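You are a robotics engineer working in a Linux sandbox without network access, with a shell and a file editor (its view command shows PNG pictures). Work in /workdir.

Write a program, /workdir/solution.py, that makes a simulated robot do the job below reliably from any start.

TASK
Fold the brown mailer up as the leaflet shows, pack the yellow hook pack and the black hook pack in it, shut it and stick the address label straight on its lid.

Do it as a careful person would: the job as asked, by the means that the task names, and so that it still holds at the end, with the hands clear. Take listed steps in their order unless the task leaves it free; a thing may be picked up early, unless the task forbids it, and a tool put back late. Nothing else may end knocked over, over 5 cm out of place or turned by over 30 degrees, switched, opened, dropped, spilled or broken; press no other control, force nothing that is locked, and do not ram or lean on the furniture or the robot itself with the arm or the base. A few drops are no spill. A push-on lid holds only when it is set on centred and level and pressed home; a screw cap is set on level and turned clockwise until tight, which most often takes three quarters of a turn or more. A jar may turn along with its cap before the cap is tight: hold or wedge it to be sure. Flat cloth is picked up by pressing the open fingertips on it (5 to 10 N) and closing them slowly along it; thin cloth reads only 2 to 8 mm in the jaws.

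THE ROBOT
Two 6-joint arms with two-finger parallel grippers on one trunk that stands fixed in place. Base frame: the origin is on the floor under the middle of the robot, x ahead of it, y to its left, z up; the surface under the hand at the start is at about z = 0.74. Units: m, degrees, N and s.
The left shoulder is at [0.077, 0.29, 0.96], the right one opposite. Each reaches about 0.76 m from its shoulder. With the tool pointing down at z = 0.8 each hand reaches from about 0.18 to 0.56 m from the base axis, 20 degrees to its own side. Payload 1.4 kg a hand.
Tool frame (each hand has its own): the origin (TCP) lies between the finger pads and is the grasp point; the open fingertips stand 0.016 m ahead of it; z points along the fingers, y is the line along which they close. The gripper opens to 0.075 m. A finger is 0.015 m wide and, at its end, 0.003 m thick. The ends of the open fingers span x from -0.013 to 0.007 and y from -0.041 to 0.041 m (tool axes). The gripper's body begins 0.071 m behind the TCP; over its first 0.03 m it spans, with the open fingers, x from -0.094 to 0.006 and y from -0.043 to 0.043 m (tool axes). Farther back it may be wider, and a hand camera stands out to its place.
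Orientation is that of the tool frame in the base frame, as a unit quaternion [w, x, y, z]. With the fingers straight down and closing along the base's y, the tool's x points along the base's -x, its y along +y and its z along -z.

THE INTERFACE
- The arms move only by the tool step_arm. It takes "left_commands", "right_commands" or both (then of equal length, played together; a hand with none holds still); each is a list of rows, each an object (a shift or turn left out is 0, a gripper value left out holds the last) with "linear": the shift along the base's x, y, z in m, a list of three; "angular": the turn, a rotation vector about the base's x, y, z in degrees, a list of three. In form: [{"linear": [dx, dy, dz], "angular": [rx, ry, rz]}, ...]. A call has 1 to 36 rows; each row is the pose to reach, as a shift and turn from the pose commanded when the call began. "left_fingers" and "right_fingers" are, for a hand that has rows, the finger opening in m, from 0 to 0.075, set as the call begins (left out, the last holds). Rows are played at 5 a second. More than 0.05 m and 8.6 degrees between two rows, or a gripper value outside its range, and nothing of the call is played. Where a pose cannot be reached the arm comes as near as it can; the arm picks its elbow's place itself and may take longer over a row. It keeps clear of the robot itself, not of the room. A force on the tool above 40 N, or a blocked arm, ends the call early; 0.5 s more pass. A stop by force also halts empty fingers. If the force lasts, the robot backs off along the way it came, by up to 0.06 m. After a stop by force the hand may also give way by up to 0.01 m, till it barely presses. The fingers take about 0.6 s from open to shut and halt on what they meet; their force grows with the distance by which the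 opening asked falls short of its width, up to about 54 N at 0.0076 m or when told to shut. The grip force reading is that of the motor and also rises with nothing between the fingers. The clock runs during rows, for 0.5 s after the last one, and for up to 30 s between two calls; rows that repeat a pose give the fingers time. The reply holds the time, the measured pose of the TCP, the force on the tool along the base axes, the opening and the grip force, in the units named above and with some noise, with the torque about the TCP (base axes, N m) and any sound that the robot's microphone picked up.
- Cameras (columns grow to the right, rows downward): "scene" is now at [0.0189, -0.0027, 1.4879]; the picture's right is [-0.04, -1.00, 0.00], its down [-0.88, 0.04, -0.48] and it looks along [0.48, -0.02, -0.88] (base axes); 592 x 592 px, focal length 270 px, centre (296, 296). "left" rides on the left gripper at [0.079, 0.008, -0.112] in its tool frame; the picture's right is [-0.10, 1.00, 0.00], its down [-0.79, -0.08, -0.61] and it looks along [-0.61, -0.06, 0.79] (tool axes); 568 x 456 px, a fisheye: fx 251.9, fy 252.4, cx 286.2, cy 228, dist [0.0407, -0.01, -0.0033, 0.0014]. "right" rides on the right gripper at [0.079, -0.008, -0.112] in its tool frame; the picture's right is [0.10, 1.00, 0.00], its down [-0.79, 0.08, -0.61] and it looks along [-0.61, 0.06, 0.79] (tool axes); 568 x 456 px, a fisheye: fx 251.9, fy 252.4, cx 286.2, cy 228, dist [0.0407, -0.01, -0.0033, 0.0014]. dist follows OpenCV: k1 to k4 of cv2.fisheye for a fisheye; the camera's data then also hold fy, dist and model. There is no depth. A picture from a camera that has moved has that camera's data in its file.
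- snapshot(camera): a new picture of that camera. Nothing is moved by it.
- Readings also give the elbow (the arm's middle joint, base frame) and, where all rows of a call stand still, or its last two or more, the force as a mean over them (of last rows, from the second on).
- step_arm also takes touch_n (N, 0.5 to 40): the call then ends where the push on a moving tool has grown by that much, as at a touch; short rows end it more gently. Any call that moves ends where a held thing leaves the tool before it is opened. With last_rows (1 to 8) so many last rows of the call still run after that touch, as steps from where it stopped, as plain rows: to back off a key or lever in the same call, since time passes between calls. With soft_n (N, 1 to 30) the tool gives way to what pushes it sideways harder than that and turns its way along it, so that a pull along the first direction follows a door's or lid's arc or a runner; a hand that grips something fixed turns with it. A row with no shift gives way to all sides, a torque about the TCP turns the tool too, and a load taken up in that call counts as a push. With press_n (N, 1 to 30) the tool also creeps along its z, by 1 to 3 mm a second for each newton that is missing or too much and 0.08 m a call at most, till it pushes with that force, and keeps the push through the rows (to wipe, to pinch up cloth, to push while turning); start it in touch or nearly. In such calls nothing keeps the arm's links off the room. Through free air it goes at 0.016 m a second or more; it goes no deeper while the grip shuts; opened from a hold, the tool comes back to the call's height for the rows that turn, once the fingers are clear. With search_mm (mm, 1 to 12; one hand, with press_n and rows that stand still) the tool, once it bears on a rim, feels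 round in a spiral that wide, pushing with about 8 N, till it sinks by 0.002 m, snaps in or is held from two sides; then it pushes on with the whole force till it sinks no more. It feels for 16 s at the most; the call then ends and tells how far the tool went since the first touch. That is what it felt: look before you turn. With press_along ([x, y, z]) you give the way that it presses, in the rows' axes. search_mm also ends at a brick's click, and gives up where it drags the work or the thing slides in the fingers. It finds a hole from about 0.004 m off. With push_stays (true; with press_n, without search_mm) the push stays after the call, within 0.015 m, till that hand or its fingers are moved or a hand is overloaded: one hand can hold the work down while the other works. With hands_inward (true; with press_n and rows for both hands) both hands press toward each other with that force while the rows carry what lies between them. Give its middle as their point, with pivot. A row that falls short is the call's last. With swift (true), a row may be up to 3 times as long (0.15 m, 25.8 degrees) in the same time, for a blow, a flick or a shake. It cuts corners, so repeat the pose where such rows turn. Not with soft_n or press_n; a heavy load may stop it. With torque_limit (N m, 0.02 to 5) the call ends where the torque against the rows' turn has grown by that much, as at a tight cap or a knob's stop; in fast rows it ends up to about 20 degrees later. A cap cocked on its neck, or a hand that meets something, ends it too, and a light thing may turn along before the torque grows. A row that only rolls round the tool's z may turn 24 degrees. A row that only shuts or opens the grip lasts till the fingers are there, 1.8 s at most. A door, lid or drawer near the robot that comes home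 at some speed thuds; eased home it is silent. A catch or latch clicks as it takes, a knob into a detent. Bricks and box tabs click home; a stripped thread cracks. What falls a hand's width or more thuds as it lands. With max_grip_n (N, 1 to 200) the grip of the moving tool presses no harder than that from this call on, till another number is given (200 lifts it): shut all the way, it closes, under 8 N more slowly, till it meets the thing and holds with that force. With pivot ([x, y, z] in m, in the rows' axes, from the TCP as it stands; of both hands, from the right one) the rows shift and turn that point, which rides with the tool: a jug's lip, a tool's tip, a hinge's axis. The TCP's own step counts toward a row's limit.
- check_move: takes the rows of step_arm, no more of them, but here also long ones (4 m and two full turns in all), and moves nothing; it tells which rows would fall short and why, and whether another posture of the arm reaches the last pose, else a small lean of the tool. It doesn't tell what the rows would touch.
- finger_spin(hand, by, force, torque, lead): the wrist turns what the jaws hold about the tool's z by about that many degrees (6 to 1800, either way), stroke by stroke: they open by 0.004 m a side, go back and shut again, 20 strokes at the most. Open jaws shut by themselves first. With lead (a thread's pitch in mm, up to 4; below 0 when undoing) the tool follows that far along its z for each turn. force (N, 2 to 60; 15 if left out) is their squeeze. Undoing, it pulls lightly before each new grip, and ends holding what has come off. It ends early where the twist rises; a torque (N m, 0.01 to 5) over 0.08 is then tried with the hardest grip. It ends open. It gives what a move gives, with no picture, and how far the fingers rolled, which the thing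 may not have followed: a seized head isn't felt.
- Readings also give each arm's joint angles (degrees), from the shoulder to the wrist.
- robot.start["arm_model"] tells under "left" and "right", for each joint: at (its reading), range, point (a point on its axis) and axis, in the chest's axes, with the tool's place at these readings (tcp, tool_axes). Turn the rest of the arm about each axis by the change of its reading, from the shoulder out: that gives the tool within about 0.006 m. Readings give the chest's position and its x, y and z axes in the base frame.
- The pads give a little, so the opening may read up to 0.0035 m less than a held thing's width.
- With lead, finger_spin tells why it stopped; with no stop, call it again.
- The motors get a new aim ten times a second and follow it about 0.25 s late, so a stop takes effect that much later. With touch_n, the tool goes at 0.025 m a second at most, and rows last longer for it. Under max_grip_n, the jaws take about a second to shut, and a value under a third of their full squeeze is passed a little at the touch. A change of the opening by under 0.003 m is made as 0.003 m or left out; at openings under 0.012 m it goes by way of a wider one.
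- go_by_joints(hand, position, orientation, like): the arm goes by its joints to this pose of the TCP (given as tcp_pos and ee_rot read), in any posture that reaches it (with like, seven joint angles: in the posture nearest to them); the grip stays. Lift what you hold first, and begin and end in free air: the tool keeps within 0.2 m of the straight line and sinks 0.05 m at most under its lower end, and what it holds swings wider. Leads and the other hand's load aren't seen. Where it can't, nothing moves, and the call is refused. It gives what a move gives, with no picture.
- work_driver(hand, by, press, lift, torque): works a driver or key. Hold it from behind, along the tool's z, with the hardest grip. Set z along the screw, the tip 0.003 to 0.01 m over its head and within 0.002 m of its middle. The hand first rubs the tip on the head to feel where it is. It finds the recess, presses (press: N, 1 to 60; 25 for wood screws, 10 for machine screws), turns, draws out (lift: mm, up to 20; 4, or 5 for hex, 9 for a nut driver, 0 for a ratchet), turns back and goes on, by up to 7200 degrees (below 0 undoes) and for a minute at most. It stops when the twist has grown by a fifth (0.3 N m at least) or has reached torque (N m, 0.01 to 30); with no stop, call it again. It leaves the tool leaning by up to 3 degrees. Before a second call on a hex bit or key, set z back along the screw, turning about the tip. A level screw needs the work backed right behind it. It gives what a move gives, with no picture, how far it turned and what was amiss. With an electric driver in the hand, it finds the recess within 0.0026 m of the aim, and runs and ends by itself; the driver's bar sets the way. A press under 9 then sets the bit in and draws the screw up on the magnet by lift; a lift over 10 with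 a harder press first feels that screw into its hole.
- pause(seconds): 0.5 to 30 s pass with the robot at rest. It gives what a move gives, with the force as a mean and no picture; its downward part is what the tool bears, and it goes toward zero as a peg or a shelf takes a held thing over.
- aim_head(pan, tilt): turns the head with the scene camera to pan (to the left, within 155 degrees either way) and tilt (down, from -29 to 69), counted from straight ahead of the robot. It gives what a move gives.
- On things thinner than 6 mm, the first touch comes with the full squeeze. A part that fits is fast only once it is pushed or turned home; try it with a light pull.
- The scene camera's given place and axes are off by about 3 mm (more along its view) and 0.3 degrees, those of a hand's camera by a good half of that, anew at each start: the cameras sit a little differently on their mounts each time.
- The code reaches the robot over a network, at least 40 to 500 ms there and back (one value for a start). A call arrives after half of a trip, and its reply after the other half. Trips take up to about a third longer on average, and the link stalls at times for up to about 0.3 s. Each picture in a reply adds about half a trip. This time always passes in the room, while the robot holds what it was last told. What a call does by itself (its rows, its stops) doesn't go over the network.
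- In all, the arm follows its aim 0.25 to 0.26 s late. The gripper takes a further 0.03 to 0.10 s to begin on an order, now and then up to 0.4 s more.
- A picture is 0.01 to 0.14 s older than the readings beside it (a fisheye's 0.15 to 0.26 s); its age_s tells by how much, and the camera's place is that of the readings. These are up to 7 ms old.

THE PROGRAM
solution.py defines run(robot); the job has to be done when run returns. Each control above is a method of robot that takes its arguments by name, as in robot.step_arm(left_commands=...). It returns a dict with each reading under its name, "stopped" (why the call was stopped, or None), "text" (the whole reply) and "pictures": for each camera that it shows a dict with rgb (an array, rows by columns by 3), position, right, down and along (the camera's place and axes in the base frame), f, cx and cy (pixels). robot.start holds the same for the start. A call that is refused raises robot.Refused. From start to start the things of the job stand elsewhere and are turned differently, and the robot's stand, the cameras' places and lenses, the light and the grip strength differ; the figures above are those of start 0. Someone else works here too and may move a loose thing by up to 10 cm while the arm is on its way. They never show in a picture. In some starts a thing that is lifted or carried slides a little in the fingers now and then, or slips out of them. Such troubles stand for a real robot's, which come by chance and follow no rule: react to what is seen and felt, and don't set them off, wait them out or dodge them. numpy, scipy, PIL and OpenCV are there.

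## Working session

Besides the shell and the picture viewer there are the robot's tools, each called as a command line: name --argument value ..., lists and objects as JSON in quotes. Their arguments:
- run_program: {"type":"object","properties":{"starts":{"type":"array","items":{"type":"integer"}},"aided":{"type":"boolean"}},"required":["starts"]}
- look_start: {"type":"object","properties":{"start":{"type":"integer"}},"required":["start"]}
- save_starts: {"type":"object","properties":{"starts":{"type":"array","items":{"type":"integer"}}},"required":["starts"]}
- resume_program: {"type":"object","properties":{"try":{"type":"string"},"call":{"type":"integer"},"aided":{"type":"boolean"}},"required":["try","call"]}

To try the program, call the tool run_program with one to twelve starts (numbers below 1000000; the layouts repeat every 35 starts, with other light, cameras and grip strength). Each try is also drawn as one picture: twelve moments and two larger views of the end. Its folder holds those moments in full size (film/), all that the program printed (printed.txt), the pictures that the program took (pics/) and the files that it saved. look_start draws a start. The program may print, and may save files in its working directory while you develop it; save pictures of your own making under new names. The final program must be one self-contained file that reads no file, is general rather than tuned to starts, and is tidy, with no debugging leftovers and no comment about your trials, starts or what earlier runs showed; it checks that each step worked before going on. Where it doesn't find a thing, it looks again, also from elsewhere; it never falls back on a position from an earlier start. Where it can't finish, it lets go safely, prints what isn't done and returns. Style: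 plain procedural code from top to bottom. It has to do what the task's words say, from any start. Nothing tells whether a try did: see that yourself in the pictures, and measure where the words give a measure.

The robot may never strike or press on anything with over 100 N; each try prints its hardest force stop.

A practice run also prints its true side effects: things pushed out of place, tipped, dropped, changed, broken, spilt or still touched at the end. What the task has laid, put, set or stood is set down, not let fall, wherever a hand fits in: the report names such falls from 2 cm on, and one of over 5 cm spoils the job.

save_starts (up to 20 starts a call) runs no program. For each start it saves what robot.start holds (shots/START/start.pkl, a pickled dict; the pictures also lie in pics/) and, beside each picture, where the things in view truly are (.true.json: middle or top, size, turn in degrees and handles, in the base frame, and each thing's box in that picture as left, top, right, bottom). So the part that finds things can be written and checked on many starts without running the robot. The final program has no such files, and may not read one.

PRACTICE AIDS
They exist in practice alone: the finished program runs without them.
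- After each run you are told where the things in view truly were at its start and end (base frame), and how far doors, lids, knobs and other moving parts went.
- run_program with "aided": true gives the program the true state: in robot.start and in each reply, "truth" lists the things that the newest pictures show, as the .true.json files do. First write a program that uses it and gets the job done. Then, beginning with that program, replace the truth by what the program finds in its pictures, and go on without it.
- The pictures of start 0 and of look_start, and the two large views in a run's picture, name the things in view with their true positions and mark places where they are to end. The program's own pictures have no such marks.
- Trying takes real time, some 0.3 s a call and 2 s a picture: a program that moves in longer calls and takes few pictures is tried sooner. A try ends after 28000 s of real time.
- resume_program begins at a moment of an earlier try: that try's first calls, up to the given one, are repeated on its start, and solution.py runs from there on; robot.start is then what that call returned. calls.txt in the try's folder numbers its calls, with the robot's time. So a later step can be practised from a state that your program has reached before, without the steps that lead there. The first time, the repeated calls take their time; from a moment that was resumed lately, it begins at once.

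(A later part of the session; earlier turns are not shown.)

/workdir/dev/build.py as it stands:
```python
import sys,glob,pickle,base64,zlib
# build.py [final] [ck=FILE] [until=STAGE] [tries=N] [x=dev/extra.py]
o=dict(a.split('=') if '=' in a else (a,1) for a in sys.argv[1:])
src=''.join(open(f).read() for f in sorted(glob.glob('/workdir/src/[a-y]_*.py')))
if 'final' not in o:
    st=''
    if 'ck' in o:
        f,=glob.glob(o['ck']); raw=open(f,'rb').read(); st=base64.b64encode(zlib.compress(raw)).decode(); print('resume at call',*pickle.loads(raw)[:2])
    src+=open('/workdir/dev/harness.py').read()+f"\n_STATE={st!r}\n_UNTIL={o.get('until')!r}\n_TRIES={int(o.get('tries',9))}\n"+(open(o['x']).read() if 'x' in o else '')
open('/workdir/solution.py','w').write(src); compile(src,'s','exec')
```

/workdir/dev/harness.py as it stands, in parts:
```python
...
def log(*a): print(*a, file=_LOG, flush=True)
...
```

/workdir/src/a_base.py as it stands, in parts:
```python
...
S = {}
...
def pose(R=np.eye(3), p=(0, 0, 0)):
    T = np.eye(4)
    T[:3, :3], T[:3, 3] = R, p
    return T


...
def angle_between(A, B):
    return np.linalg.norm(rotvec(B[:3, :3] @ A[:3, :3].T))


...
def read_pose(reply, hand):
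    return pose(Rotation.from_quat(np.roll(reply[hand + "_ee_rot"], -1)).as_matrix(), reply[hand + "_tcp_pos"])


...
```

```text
truly, at the start (base frame, m): brown mailer middle [0.443, 0.115, 0.741], turned -96.0 degrees; hook pack middle [0.363, 0.473, 0.749], turned 132.0 degrees; brown mailer inside top [0.447, 0.115, 0.743], turned -96.0 degrees; hook pack middle [0.577, 0.348, 0.749], turned -6.0 degrees; address label middle [0.526, -0.129, 0.815], turned -125.0 degrees; brown mailer left front ear middle [0.369, 0.234, 0.741], turned to -0.0 degrees (shut 90.0, open 0.0); brown mailer right front ear middle [0.346, 0.015, 0.741], turned to -0.0 degrees (shut 90.0, open 0.0); brown mailer front wall middle [0.357, 0.125, 0.741], turned to 0.0 degrees (shut 90.0, open 0.0); brown mailer left outer wall middle [0.456, 0.234, 0.741], turned to -0.0 degrees (shut 90.0, open 0.0); brown mailer right wall top middle [0.427, -0.037, 0.741], turned to 0.0 degrees (shut 90.0, open 0.0); brown mailer left wall top middle [0.459, 0.267, 0.741], turned to 0.0 degrees (shut 90.0, open 0.0); brown mailer right inner wall middle [0.423, -0.07, 0.741], turned to 0.0 degrees (shut 90.0, open 0.0); brown mailer right outer wall middle [0.43, -0.003, 0.741], turned to -0.0 degrees (shut 90.0, open 0.0); brown mailer left inner wall middle [0.463, 0.3, 0.741], turned to 0.0 degrees (shut 90.0, open 0.0); brown mailer left back ear middle [0.54, 0.216, 0.741], turned to 0.0 degrees (shut 90.0, open 0.0); brown mailer right back ear middle [0.516, -0.003, 0.741], turned to 0.0 degrees (shut 90.0, open 0.0)
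truly, at the end (base frame, m): brown mailer middle [0.346, 0.076, 0.742], turned -89.0 degrees; hook pack middle [0.363, 0.473, 0.749], turned 132.0 degrees; brown mailer inside top [0.35, 0.076, 0.743], turned -89.0 degrees; hook pack middle [0.577, 0.348, 0.749], turned -6.0 degrees; address label middle [0.526, -0.129, 0.815], turned -125.0 degrees; brown mailer front wall middle [0.277, 0.075, 0.769], turned to 64.7 degrees (shut 90.0, open 0.0); brown mailer left lid wing middle [0.518, 0.178, 0.743], turned to 0.9 degrees (shut 90.0, open 0.0); brown mailer right front ear middle [0.288, -0.032, 0.772], turned to 25.2 degrees (shut 90.0, open 0.0); brown mailer left back ear middle [0.431, 0.187, 0.743], turned to 0.7 degrees (shut 90.0, open 0.0); brown mailer lid middle [0.519, 0.078, 0.742], turned to 0.3 degrees (shut 90.0, open 0.0); brown mailer right outer wall middle [0.348, -0.043, 0.742], turned to 0.3 degrees (shut 90.0, open 0.0); brown mailer back wall middle [0.433, 0.077, 0.742], turned to -0.0 degrees (shut 90.0, open 0.0); brown mailer right wall top middle [0.348, -0.076, 0.742], turned to 0.1 degrees (shut 90.0, open 0.0); brown mailer left front ear middle [0.276, 0.185, 0.769], turned to 0.0 degrees (shut 90.0, open 0.0); brown mailer tuck flap middle [0.6, 0.079, 0.743], turned to 0.0 degrees (shut 90.0, open 0.0); brown mailer left outer wall middle [0.345, 0.195, 0.743], turned to 0.5 degrees (shut 90.0, open 0.0)
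truly, parts that move: brown mailer left front ear turns from 90 (shut) to 0 (open) degrees: -0 at the start, -0 to -0 on the way, 0 at the end; brown mailer right front ear turns from 90 (shut) to 0 (open) degrees: -0 at the start, -0 to 49 on the way, 25.2 at the end; brown mailer front wall turns from 90 (shut) to 0 (open) degrees: 0 at the start, 0 to 95.4 on the way, 64.7 at the end; brown mailer left outer wall turns from 90 (shut) to 0 (open) degrees: -0 at the start, -0 to 0.5 on the way, 0.5 at the end; brown mailer right wall top turns from 90 (shut) to 0 (open) degrees: 0 at the start, 0 to 0.1 on the way, 0.1 at the end; brown mailer left wall top turns from 90 (shut) to 0 (open) degrees: 0 at the start, 0 to 0.1 on the way, 0.1 at the end; brown mailer right inner wall turns from 90 (shut) to 0 (open) degrees: 0 at the start, 0 to 0 on the way, -0 at the end; brown mailer right outer wall turns from 90 (shut) to 0 (open) degrees: -0 at the start, -0 to 0.3 on the way, 0.3 at the end
[90] fold_back_wall F=65 rfe=25 lbe=1 lw=1
Failed("the lid's wing was not caught")
calls 91 t=243 F=65 rfe=25 lbe=1 lw=1

start 31: the program ran to its end; ended at 129 s after 62 calls; force stops 0; side effects: sample box is still touched; sample box right front ear is still touched; picture: runs/065_start31/film.png
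truly, at the start (base frame, m): brown mailer middle [0.286, 0.006, 0.741], turned -82.0 degrees; hook pack middle [0.355, 0.332, 0.749], turned 17.0 degrees; brown mailer inside top [0.29, 0.006, 0.743], turned -82.0 degrees; hook pack middle [0.572, 0.168, 0.749], turned 81.0 degrees; address label middle [0.501, -0.338, 0.815], turned -86.0 degrees; brown mailer right outer wall middle [0.303, -0.112, 0.741], turned to -0.0 degrees (shut 90.0, open 0.0); brown mailer right wall top middle [0.308, -0.146, 0.741], turned to 0.0 degrees (shut 90.0, open 0.0); brown mailer right back ear middle [0.386, -0.091, 0.741], turned to 0.0 degrees (shut 90.0, open 0.0); brown mailer left back ear middle [0.355, 0.127, 0.741], turned to 0.0 degrees (shut 90.0, open 0.0); brown mailer left inner wall middle [0.259, 0.19, 0.741], turned to 0.0 degrees (shut 90.0, open 0.0); brown mailer right inner wall middle [0.313, -0.178, 0.741], turned to 0.0 degrees (shut 90.0, open 0.0); brown mailer left wall top middle [0.264, 0.157, 0.741], turned to 0.0 degrees (shut 90.0, open 0.0); brown mailer right front ear middle [0.217, -0.115, 0.741], turned to -0.0 degrees (shut 90.0, open 0.0); brown mailer left outer wall middle [0.269, 0.124, 0.741], turned to -0.0 degrees (shut 90.0, open 0.0); brown mailer back wall middle [0.372, 0.018, 0.741], turned to -0.0 degrees (shut 90.0, open 0.0); brown mailer left lid wing middle [0.443, 0.129, 0.741], turned to 0.0 degrees (shut 90.0, open 0.0)
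truly, at the end (base frame, m): brown mailer middle [0.333, -0.028, 0.742], turned -76.0 degrees; hook pack middle [0.355, 0.332, 0.749], turned 17.0 degrees; brown mailer inside top [0.337, -0.027, 0.743], turned -76.0 degrees; hook pack middle [0.572, 0.168, 0.749], turned 81.0 degrees; address label middle [0.501, -0.338, 0.815], turned -86.0 degrees; brown mailer right front ear middle [0.276, -0.155, 0.741], turned to -0.0 degrees (shut 90.0, open 0.0); brown mailer front wall middle [0.249, -0.048, 0.742], turned to 0.0 degrees (shut 90.0, open 0.0); brown mailer right wall top middle [0.37, -0.176, 0.742], turned to 0.1 degrees (shut 90.0, open 0.0); brown mailer right outer wall middle [0.361, -0.143, 0.742], turned to 0.1 degrees (shut 90.0, open 0.0); brown mailer right inner wall middle [0.377, -0.209, 0.742], turned to -0.0 degrees (shut 90.0, open 0.0); brown mailer left front ear middle [0.224, 0.059, 0.742], turned to 0.1 degrees (shut 90.0, open 0.0); brown mailer left outer wall middle [0.305, 0.088, 0.742], turned to 0.0 degrees (shut 90.0, open 0.0); brown mailer back wall middle [0.418, -0.007, 0.742], turned to -0.0 degrees (shut 90.0, open 0.0); brown mailer left wall top middle [0.297, 0.121, 0.742], turned to 0.1 degrees (shut 90.0, open 0.0); brown mailer left back ear middle [0.39, 0.099, 0.742], turned to 0.0 degrees (shut 90.0, open 0.0); brown mailer left inner wall middle [0.289, 0.153, 0.742], turned to -0.0 degrees (shut 90.0, open 0.0)
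truly, parts that move: brown mailer right outer wall turns from 90 (shut) to 0 (open) degrees: -0 at the start, -0 to 0.1 on the way, 0.1 at the end; brown mailer right wall top turns from 90 (shut) to 0 (open) degrees: 0 at the start, 0 to 0.1 on the way, 0.1 at the end; brown mailer right back ear turns from 90 (shut) to 0 (open) degrees: 0 at the start, 0 to 0 on the way, 0 at the end; brown mailer left back ear turns from 90 (shut) to 0 (open) degrees: 0 at the start, 0 to 0 on the way, 0 at the end; brown mailer left inner wall turns from 90 (shut) to 0 (open) degrees: 0 at the start, 0 to 0 on the way, -0 at the end; brown mailer right inner wall turns from 90 (shut) to 0 (open) degrees: 0 at the start, 0 to 0 on the way, -0 at the end; brown mailer left wall top turns from 90 (shut) to 0 (open) degrees: 0 at the start, 0 to 0.1 on the way, 0.1 at the end; brown mailer right front ear turns from 90 (shut) to 0 (open) degrees: -0 at the start, -0 to 0.1 on the way, -0 at the end
[61] fold_front_wall 
Failed('the front ear was not caught')
calls 62 t=129
```

```bash
cd /workdir; cat > dev/lg.sh <<'EOF'
#!/bin/bash
# lg.sh RUN FROM [N] : log lines from the first match of FROM
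sed -n "/$2/,\$p" /workdir/runs/$1/log.txt | grep -v "PIC\|calibrate_arm\|park\|step_aside\|let_go" | sed 's/fold_[a-z_]*>//; s/; the commanded pose.*//' | head -${3:-40} | cut -c1-${4:-210}
EOF
chmod +x dev/lg.sh; dev/lg.sh 065_start0 "===== fold_back" 10; dev/lg.sh 065_start21 "===== fold_back" 12; echo; dev/lg.sh 065_start31 "hold>hop"; echo; dev/lg.sh 065_start16 "hold>hop"; for s in 0 2 4 9 12 16 19 21 24 31; do echo $s drags $(grep -c "make_ready>drag" runs/065_start$s/log.txt) $(grep -m1 "track" runs/065_start$s/log.txt) $(grep -c leant runs/065_start$s/log.txt); done
```

```text
===== fold_back_wall t=177 F=51 rfe=25
78 pinch>hop R(-89,-57,74)d(-0,-1,-1)F(-1,0,4)w60.0 |  box-0,-4,+0
79 lift_lid>pinch R(-70,-30,31)d(-0,0,-2)F(-2,-3,0)w60.0 |  box-0,-4,+0
80 pinch>grip R(-70,-30,31)d(5,4,2)F(-0,-1,2)w2.3 | F=63 box+7,-3,-2 t1
81 lift_lid>hop L(137,172,126)d(-1,1,-0)F(-3,-2,1)w69.9 |  box+7,-3,-2 t1
82 lift_lid R(-78,-60,104)d(-5,-3,-9)F(1,0,2)w2.3 | F=30 box-13,-16,+10 t17
83 lift_lid L(145,109,97)d(-1,1,-3)F(2,1,1)w69.9 |  box-13,-16,+10 t17
84 lift_lid>grip L(145,109,97)d(-1,1,-3)F(-2,-0,2)w0.0 |  box-13,-17,+11 t17
85 lift_lid L(160,89,54)d(-2,-1,-3)F(9,1,-3)w0.0 R(-70,-30,31)d(-0,3,2)F(-0,-0,2)w2.3 | F=65 box+0,-1,-1
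FAILED Failed("the lid's wing was not caught") F=65 rfe=25 lbe=1 lo=1 lw=1
===== fold_back_wall t=171 lfe=25
78 pinch>hop R(-89,-57,74)d(-0,-0,-2)F(1,0,1)w60.5 |  box+2,-3,+0
79 lift_lid>pinch R(-70,-30,31)d(-0,-1,-1)F(-1,-4,2)w60.5 |  box+2,-3,+0
80 pinch>grip R(-70,-30,31)d(10,7,6)F(0,0,2)w2.5 | F=62 box+17,+2,-1 t1
81 lift_lid>hop L(129,183,126)d(1,0,-0)F(-2,-1,2)w70.2 |  box+17,+2,-1 t1
82 lift_lid R(-82,-54,103)d(31,30,26)F(-1,1,1)w2.5 | F=28 box+26,+30,+13 t18
83 lift_lid L(138,120,97)d(1,-0,1)F(-1,0,1)w70.2 |  box+26,+29,+13 t18
84 lift_lid>grip L(138,120,97)d(-1,-2,5)F(1,2,1)w2.5 | F=23 B=3 Lid=9 lw=2 box+22,+33,+12 t23
85 lift_lid L(160,89,54)d(-7,-6,20)F(5,2,-1)w3.7 R(-70,-30,31)d(19,14,23)F(-4,-1,14)w2.8 | F=66 B=7 lo=2 ro=2 rt=6 lw=6 box+26,+25,+4 t14
86 lift_lid>release R(-70,-30,31)d(19,14,23)F(-3,-3,13)w2.5 |  box+26,+25,+4 t14
87 release>grip R(-70,-30,31)d(6,4,5)F(0,-0,2)w50.4 | F=41 Lid=17 rt=8 lw=1 box+26,+19,+6 t17
88 lift_lid>release R(-85,-53,66)d(-1,-0,0)F(2,4,-2)w50.1 | F=39 rfe=2 box+26,+19,+6 t18

50 hold>hop L(-35,20,28)d(-0,1,1)F(1,-1,2)w0.0 |  box+0,-1,+0
51 lift_front_wall>hold L(-35,20,3)d(1,-8,13)F(-1,2,6)w0.0 |  box+1,-2,+0 !! left hand out of reach, approached as far as the arm can: row 3 (row 3: the arm would meet the robot's body; short by 0.016 m and 3.0
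52 flick>hop R(-80,-115,34)d(-2,-1,-0)F(-1,-0,2)w59.6 |  box+1,-3,+0
53 lift_front_wall>flick R(-80,-115,4)d(-2,0,-1)F(-1,-1,6)w59.4 |  box+1,-3,+0
54 lift_front_wall>flick L(-35,20,3)d(1,-6,12)F(-1,3,5)w0.0 R(-80,-108,3)d(-2,-11,-1)F(0,-2,4)w59.4 |  box+1,-3,+0 !! left hand out of reach, approached as far as the arm can: row 1 (row 1: the arm would meet t
55 lift_front_wall>flick L(-35,20,3)d(1,-6,12)F(-1,3,5)w0.0 R(-80,-108,3)d(-2,-11,-1)F(-2,-0,3)w59.6 |  box+1,-3,+0 !! left hand out of reach, approached as far as the arm can: row 1 (row 1: the arm would meet 
56 lift_front_wall>flick L(-35,20,3)d(1,-6,12)F(-1,2,5)w0.0 R(-80,-101,32)d(-2,-18,-29)F(1,0,1)w59.6 |  box+1,-3,+0 !! left hand out of reach, approached as far as the arm can: row 1 (row 1: the arm would meet 
57 lift_front_wall>flick L(-35,20,3)d(2,-8,14)F(-2,3,5)w0.0 R(-80,-111,38)d(-1,-5,-35)F(2,0,-1)w59.6 |  box+1,-3,+0 !! left hand out of reach, approached as far as the arm can: row 1 (row 1: the arm would meet 
58 lift_front_wall L(-35,20,3)d(1,-8,14)F(-2,3,5)w0.0 R(-82,-137,20)d(-1,15,-19)F(-0,0,2)w29.6 |  box+0,-1,-1 !! left hand out of reach, approached as far as the arm can: row 1 (row 1: the arm would meet the ro
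59 lift_front_wall L(-35,20,3)d(1,-8,14)F(-1,3,4)w0.0 R(-82,-117,8)d(-1,-5,-7)F(-0,-1,4)w29.6 |  box+0,-1,-1 !! left hand out of reach, approached as far as the arm can: row 1 (row 1: the arm would meet the rob
60 lift_front_wall L(-35,20,3)d(1,-8,14)F(-1,2,4)w0.0 R(-90,-97,25)d(7,-25,-23)F(-0,-0,3)w29.6 |  box+0,-1,-1 !! left hand out of reach, approached as far as the arm can: row 1 (row 1: the arm would meet the ro
61 lift_front_wall L(-35,20,3)d(2,-8,14)F(-1,2,4)w0.0 R(-90,-102,20)d(6,-26,-18)F(0,-1,4)w0.0 |  box+1,+2,-2 !! left hand out of reach, approached as far as the arm can: row 1 (row 1: the arm would meet the rob
FAILED Failed('the front ear was not caught') 
===== end t=129 cpu=5 

0 drags 1 68 track>track PIC scene 0
2 drags 1 68 track>track PIC scene 0
4 drags 3 78 track>track PIC scene 0
9 drags 1 68 track>track PIC scene 0
12 drags 1 68 track>track PIC scene 0
16 drags 1 0
19 drags 5 94 track>track PIC scene 0
21 drags 1 68 track>track PIC scene 0
24 drags 2 73 track>track PIC scene 0
31 drags 1 0
```

```bash
cd /workdir; grep -n "^\(7[6-9]\|8[0-3]\) " runs/065_start21/log.txt | cut -c1-400; sed -n '76,84p' runs/065_start21/calls.txt; tail -8 runs/065_start16/log.txt | cut -c1-330; grep "^5[14] " runs/065_start31/log.txt | cut -c100-500; grep -h "pinch>grip" runs/065*/log.txt | cut -c1-140
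```

```text
79:76 raise_front_wall>step_aside L(0,210,130)d(-1,0,-2)F(-5,1,-1)w50.1 R(-0,-210,130)d(1,-0,2)F(2,1,-1)w0.0 |  box+2,-2,+0
80:77 track>track PIC scene
83:78 pinch>hop R(-89,-57,74)d(-0,-0,-2)F(1,0,1)w60.5 |  box+2,-3,+0
84:79 lift_lid>pinch R(-70,-30,31)d(-0,-1,-1)F(-1,-4,2)w60.5 |  box+2,-3,+0
85:80 pinch>grip R(-70,-30,31)d(10,7,6)F(0,0,2)w2.5 | F=62 box+17,+2,-1 t1
86:81 lift_lid>hop L(129,183,126)d(1,0,-0)F(-2,-1,2)w70.2 |  box+17,+2,-1 t1
87:82 fold_back_wall>lift_lid R(-82,-54,103)d(31,30,26)F(-1,1,1)w2.5 | F=28 box+26,+30,+13 t18
88:83 fold_back_wall>lift_lid L(138,120,97)d(1,-0,1)F(-1,0,1)w70.2 |  box+26,+29,+13 t18
76 171.0 s step_arm
77 171.1 s snapshot
78 174.3 s step_arm
79 175.6 s step_arm
80 177.4 s step_arm
81 181.5 s step_arm
82 184.7 s step_arm
83 186.2 s step_arm
84 188.0 s step_arm
40 make_ready>calibrate_arm R(99,-71,66)d(21,4,-59)F(-5,4,10)w0.0 |  box+20,+8,+6
41 calibrate_arm>sight_blank PIC right
42 make_ready>calibrate_arm R(46,-103,55)d(53,2,-58)F(-1,0,9)w0.0 |  box-14,-15,+5
43 calibrate_arm>sight_blank PIC right
44 make_ready>calibrate_arm R(-66,-64,46)d(184,-28,-38)F(-0,-1,1)w0.0 |  box-15,-15,+6 !! stopped in row 3 (right hand): the force on the tool passed its limit at 48 N (the readings are from after the stop); the commanded pose is now the measured one
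FAILED Failed('a move was cut short: stopped in row 3 (right hand): the force on the tool passed its limit at 48 N (the readings are from after the stop); the commanded pose is now the measured one') 
45  PIC scene
===== end t=88 cpu=5 
, approached as far as the arm can: row 3 (row 3: the arm would meet the robot's body; short by 0.016 m and 3.0 degrees)
 |  box+1,-3,+0 !! left hand out of reach, approached as far as the arm can: row 1 (row 1: the arm would meet the robot's body; short by 0.039 m and 7.0 degrees)
80 pinch>grip R(-70,-30,31)d(5,4,2)F(-0,-1,2)w2.3 | F=63 box+7,-3,-2 t1
80 pinch>grip R(-70,-30,31)d(4,6,2)F(0,-0,1)w2.5 | F=63 box-3,+9,+0 t1
106 pinch>grip R(-70,-30,31)d(6,3,7)F(-1,-1,2)w2.5 | F=62 box+9,+1,-0 t2
80 pinch>grip R(-70,-30,31)d(7,5,5)F(-1,-1,1)w2.5 | F=62 box+9,+3,-0 t1
80 pinch>grip R(-70,-30,31)d(10,7,6)F(0,0,2)w2.5 | F=62 box+17,+2,-1 t1
85 pinch>grip R(-70,-30,31)d(7,5,6)F(1,-1,2)w2.6 | F=63 box+4,+6,-0 t1
90 pinch>grip R(-70,-30,31)d(2,5,8)F(-1,-0,2)w2.6 | F=62 box+12,+1,+0 t1
80 pinch>grip R(-70,-30,31)d(8,6,6)F(-0,-1,1)w2.4 | F=63 box+19,+2,-1 t1
```

```bash
cd /workdir; grep -v PIC runs/065_start16/log.txt | sed -n '10,30p' | cut -c1-300; cat > dev/x_txt.py <<'EOF'

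_play=play
def play(commands, **o):
    _play(commands, **o); r=S['reply']; print(r['text'][:1200])
    for h in commands: print('mine', h, S['command'][h][:3,3]*1000, 'read', np.array(r[h+'_tcp_pos'])*1000, 'ang', angle_between(S['command'][h], read_pose(r,h)))
    play.n+=1
    if play.n>=5: raise _Stop
play.n=0
EOF
```

```text
17 drag>calibrate_arm R(-60,-136,65)d(2,-1,1)F(0,3,-1)w74.9 |  box-6,+2,+0
19 drag>calibrate_arm R(-69,17,56)d(-0,-1,1)F(-3,-5,-0)w74.9 |  box-6,+2,+0
21 drag>park R(60,-405,440)d(-3,-1,1)F(-0,3,-3)w74.9 |  box-6,+2,+0
22 drag>hop L(-0,125,28)d(-2,1,-0)F(-3,-1,2)w0.0 |  box-6,+2,+0
23 drag>hop R(-0,-125,28)d(0,1,-1)F(1,1,2)w0.0 |  box-6,+2,+0
24 make_ready>drag L(-49,95,73)d(-2,5,-72)F(3,2,6)w0.0 R(52,-134,73)d(-4,-5,-72)F(-6,-2,8)w0.0 |  box-5,-12,+17 !! left hand out of reach, approached as far as the arm can: row 12 (row 12: the arm would meet the robot's body; short by 0.006 m and 1.0 degrees)
25 drag>park L(-98,215,440)d(-46,-3,-15)F(-0,1,-0)w0.0 R(60,-405,440)d(20,-16,-98)F(-0,3,-4)w0.0 |  box+3,-26,+20
27 make_ready>calibrate_arm L(84,-6,55)d(-48,9,-15)F(0,0,1)w0.0 |  box-5,+3,+1
29 make_ready>calibrate_arm L(113,50,66)d(-46,13,-13)F(2,-2,-1)w0.0 |  box-5,+3,+1
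31 make_ready>calibrate_arm L(68,89,55)d(-44,11,-15)F(-3,1,0)w0.0 |  box-5,+3,+1
33 make_ready>calibrate_arm L(-52,72,46)d(-42,10,-12)F(-1,2,1)w0.0 |  box-5,+3,+1
35 make_ready>calibrate_arm L(-1,59,85)d(-106,29,-54)F(-1,2,2)w0.0 |  box-5,+3,+1 !! left hand out of reach, approached as far as the arm can: row 1 (row 1: the arm would meet the robot's body; short by 0.004 m and 1.0 degrees)
37 make_ready>park L(-18,265,440)d(1,0,-5)F(-1,-2,-4)w0.0 |  box-5,+3,+1
38 make_ready>calibrate_arm R(82,-11,55)d(7,-44,-55)F(-6,-7,16)w0.0 |  box+4,+14,+2
40 make_ready>calibrate_arm R(99,-71,66)d(21,4,-59)F(-5,4,10)w0.0 |  box+20,+8,+6
42 make_ready>calibrate_arm R(46,-103,55)d(53,2,-58)F(-1,0,9)w0.0 |  box-14,-15,+5
44 make_ready>calibrate_arm R(-66,-64,46)d(184,-28,-38)F(-0,-1,1)w0.0 |  box-15,-15,+6 !! stopped in row 3 (right hand): the force on the tool passed its limit at 48 N (the readings are from after the stop); the commanded pose is now the measured one
FAILED Failed('a move was cut short: stopped in row 3 (right hand): the force on the tool passed its limit at 48 N (the readings are from after the stop); the commanded pose is now the measured one') 
===== end t=88 cpu=5 
```

```bash
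cd /workdir; python3 dev/build.py ck='runs/065_start21/ck_*_fold_back_wall.pkl' x=dev/x_txt.py
```

```text
resume at call 77 fold_back_wall
```

resume_program --try "065_start21" --call 77 --aided true

```text
start 21: the program ran to its end; ended at 185 s after 5 calls; force stops 0; side effects: sample box front is still touched; picture: runs/066_start21/film.png
truly, at the start (base frame, m): brown mailer middle [0.356, -0.037, 0.741], turned -67.0 degrees; hook pack middle [0.572, 0.334, 0.749], turned -75.0 degrees; brown mailer inside top [0.36, -0.035, 0.743], turned -67.0 degrees; hook pack middle [0.373, 0.225, 0.749], turned 40.0 degrees; address label middle [0.483, -0.331, 0.815], turned -60.0 degrees; brown mailer left wall top middle [0.296, 0.104, 0.741], turned to 0.0 degrees (shut 90.0, open 0.0); brown mailer left inner wall middle [0.283, 0.134, 0.741], turned to 0.0 degrees (shut 90.0, open 0.0); brown mailer left outer wall middle [0.309, 0.073, 0.741], turned to -0.0 degrees (shut 90.0, open 0.0); brown mailer left back ear middle [0.392, 0.098, 0.741], turned to 0.0 degrees (shut 90.0, open 0.0); brown mailer front wall middle [0.276, -0.071, 0.741], turned to 0.0 degrees (shut 90.0, open 0.0); brown mailer left front ear middle [0.234, 0.031, 0.741], turned to -0.0 degrees (shut 90.0, open 0.0); brown mailer right front ear middle [0.32, -0.172, 0.741], turned to -0.0 degrees (shut 90.0, open 0.0); brown mailer left lid wing middle [0.476, 0.123, 0.741], turned to 0.0 degrees (shut 90.0, open 0.0); brown mailer back wall middle [0.436, -0.003, 0.741], turned to -0.0 degrees (shut 90.0, open 0.0); brown mailer right outer wall middle [0.403, -0.146, 0.741], turned to -0.0 degrees (shut 90.0, open 0.0); brown mailer right wall top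 middle [0.416, -0.177, 0.741], turned to 0.0 degrees (shut 90.0, open 0.0)
truly, at the end (base frame, m): brown mailer middle [0.398, -0.009, 0.853], turned -77.0 degrees; hook pack middle [0.572, 0.334, 0.749], turned -75.0 degrees; brown mailer inside top [0.402, -0.008, 0.854], turned -77.0 degrees; hook pack middle [0.373, 0.225, 0.749], turned 40.0 degrees; address label middle [0.483, -0.331, 0.815], turned -60.0 degrees; brown mailer front wall middle [0.32, -0.034, 0.874], turned to 27.8 degrees (shut 90.0, open 0.0); brown mailer left lid wing middle [0.543, 0.127, 0.867], turned to 0.2 degrees (shut 90.0, open 0.0); brown mailer left back ear middle [0.456, 0.115, 0.878], turned to 0.1 degrees (shut 90.0, open 0.0); brown mailer right front ear middle [0.345, -0.136, 0.84], turned to 0.0 degrees (shut 90.0, open 0.0); brown mailer right outer wall middle [0.424, -0.12, 0.817], turned to 0.2 degrees (shut 90.0, open 0.0); brown mailer left wall top middle [0.365, 0.133, 0.898], turned to -0.0 degrees (shut 90.0, open 0.0); brown mailer left outer wall middle [0.372, 0.101, 0.888], turned to 0.0 degrees (shut 90.0, open 0.0); brown mailer lid middle [0.564, 0.035, 0.837], turned to 0.6 degrees (shut 90.0, open 0.0); brown mailer left inner wall middle [0.357, 0.164, 0.908], turned to -0.0 degrees (shut 90.0, open 0.0); brown mailer left front ear middle [0.304, 0.065, 0.914], turned to 24.9 degrees (shut 90.0, open 0.0); brown mailer back wall middle [0.482, 0.013, 0.844], turned to -0.1 degrees (shut 90.0, open 0.0)
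truly, parts that move: brown mailer left wall top turns from 90 (shut) to 0 (open) degrees: 0 at the start, 0 to 0 on the way, -0 at the end; brown mailer left inner wall turns from 90 (shut) to 0 (open) degrees: 0 at the start, 0 to 0 on the way, -0 at the end; brown mailer left outer wall turns from 90 (shut) to 0 (open) degrees: -0 at the start, -0 to -0 on the way, 0 at the end; brown mailer left back ear turns from 90 (shut) to 0 (open) degrees: 0 at the start, 0 to 0.1 on the way, 0.1 at the end; brown mailer front wall turns from 90 (shut) to 0 (open) degrees: 0 at the start, 0 to 94.1 on the way, 27.8 at the end; brown mailer left front ear turns from 90 (shut) to 0 (open) degrees: -0 at the start, -0 to 48.4 on the way, 24.9 at the end; brown mailer right front ear turns from 90 (shut) to 0 (open) degrees: -0 at the start, -0 to -0 on the way, 0 at the end; brown mailer left lid wing turns from 90 (shut) to 0 (open) degrees: 0 at the start, 0 to 0.2 on the way, 0.2 at the end
, 1.221]
right_tcp_pos: [0.3041, -0.0661, 0.791]
right_ee_rot: [-0.348, 0.705, -0.617, -0.047]
right_ft_force: [0.6, -1.0, 1.3]
right_mean force: [0.17, -0.65, 1.62]
right_torque: [0.03, -0.06, 0.0]
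right_gripper_width: 0.0025
right_grasp_force: 50.1
right_joint angles: [46.0, 13.7, 0.0, 151.9, -26.2, 83.1, -49.1]
right_elbow: [0.117, -0.2409, 1.217]
right joints allow a turn about the tool's z of: [80.0, -70.0]
chest position: [0.0002, -0.0001, 0.96]
chest axes: [[1.0, 0.0, 0.0], [0.0, 1.0, 0.0], [0.0, 0.0, 1.0]]
head pan, tilt: [0.0, 61.8]
mine right [297.4 -69.9 783.8] read [304.1 -66.1 791. ] ang 1.6230429508093371
time: 181.4
left_tcp_pos: [0.4987, 0.1516, 0.8699]
left_ee_rot: [0.024, -0.067, 0.848, -0.526]
left_ft_force: [-2.7, -0.7, 1.1]
left_torque: [0.08, 0.01, 0.0]
left_gripper_width: 0.0702
left_grasp_force: 0.1
left_joint angles: [-0.7, 50.2, 0.0, 80.5, 36.6, 27.3, 16.2]
left_elbow: [0.283, 0.303, 1.129]
right_tcp_pos: [0.3039, -0.0663, 0.7908]
right_ee_rot: [-0.348, 0.705, -0.617, -0.047]
right_ft_force: [0.7, -0.3, 1.6]
right_torque: [0.06, -0.08, 0.01]
right_gripper_width: 0.0025
right_grasp_force: 50.5
right_joint angles: [46.0, 13.7, 0.0, 151.9, -26.2, 83.1, -49.0]
right_elbow: [0.117, -0.2409, 1.217]
left joints allow a turn about the tool's z of: [140.0, -100.0]
chest position: [0.0002, -0.0001, 0.96]
chest axes: [[1.0, 0.0, 0.0], [0.0, 1.0, 0.0], [0.0, 0.0, 1.0]]
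head pan, tilt: [0.0, 61.8]
mine left [501.4 152.6 867.6] read [498.7 151.6 869.9] ang 0.5484978570053647
time: 184.7
left_tcp_pos: [0.499, 0.1518, 0.8696]
left_ee_rot: [0.024, -0.067, 0.848, -0.526]
left_ft_force: [-3.9, -0.1, 0.0]
left_mean force: [-3.56, -1.01, 0.73]
left_torque: [0.06, 0.02, 0.0]
left_gripper_width: 0.0702
left_grasp_force: 0.2
left_joint angles: [-0.7, 50.2, 0.0, 80.5, 36.6, 27.2, 16.1]
left_elbow: [0.283, 0.303, 1.129]
right_tcp_pos: [0.3089, -0.072, 0.8799]
right_ee_rot: [-0.606, 0.667, -0.434, 0.003]
right_ft_force: [-1.2, 1.5, 1.9]
right_mean force: [-0.53, 1.19, 2.71]
right_torque: [-0.08, 0.13, -0.04]
right_gripper_width: 0.0025
right_grasp_force: 50.6
right_joint angles: [41.9, 12.7, 0.0, 174.2, -81.1, 75.8, -61.3]
right_elbow: [0.118, -0.2478, 1.2181]
right joints allow a turn about the tool's z of: [160.0, -10.0]
chest position: [0.0002, -0.0001, 0.96]
chest axes: [[1.0, 0.0, 0.0], [0.0, 1.0, 0.0], [0.0, 0.0, 1.0]]
head pan, tilt: [0.0, 61.8]
mine right [312.3 -71.2 883.7] read [308.9 -72.  879.9] ang 1.4856077931898533
calls 82 t=185 F=28 lfe=25
```

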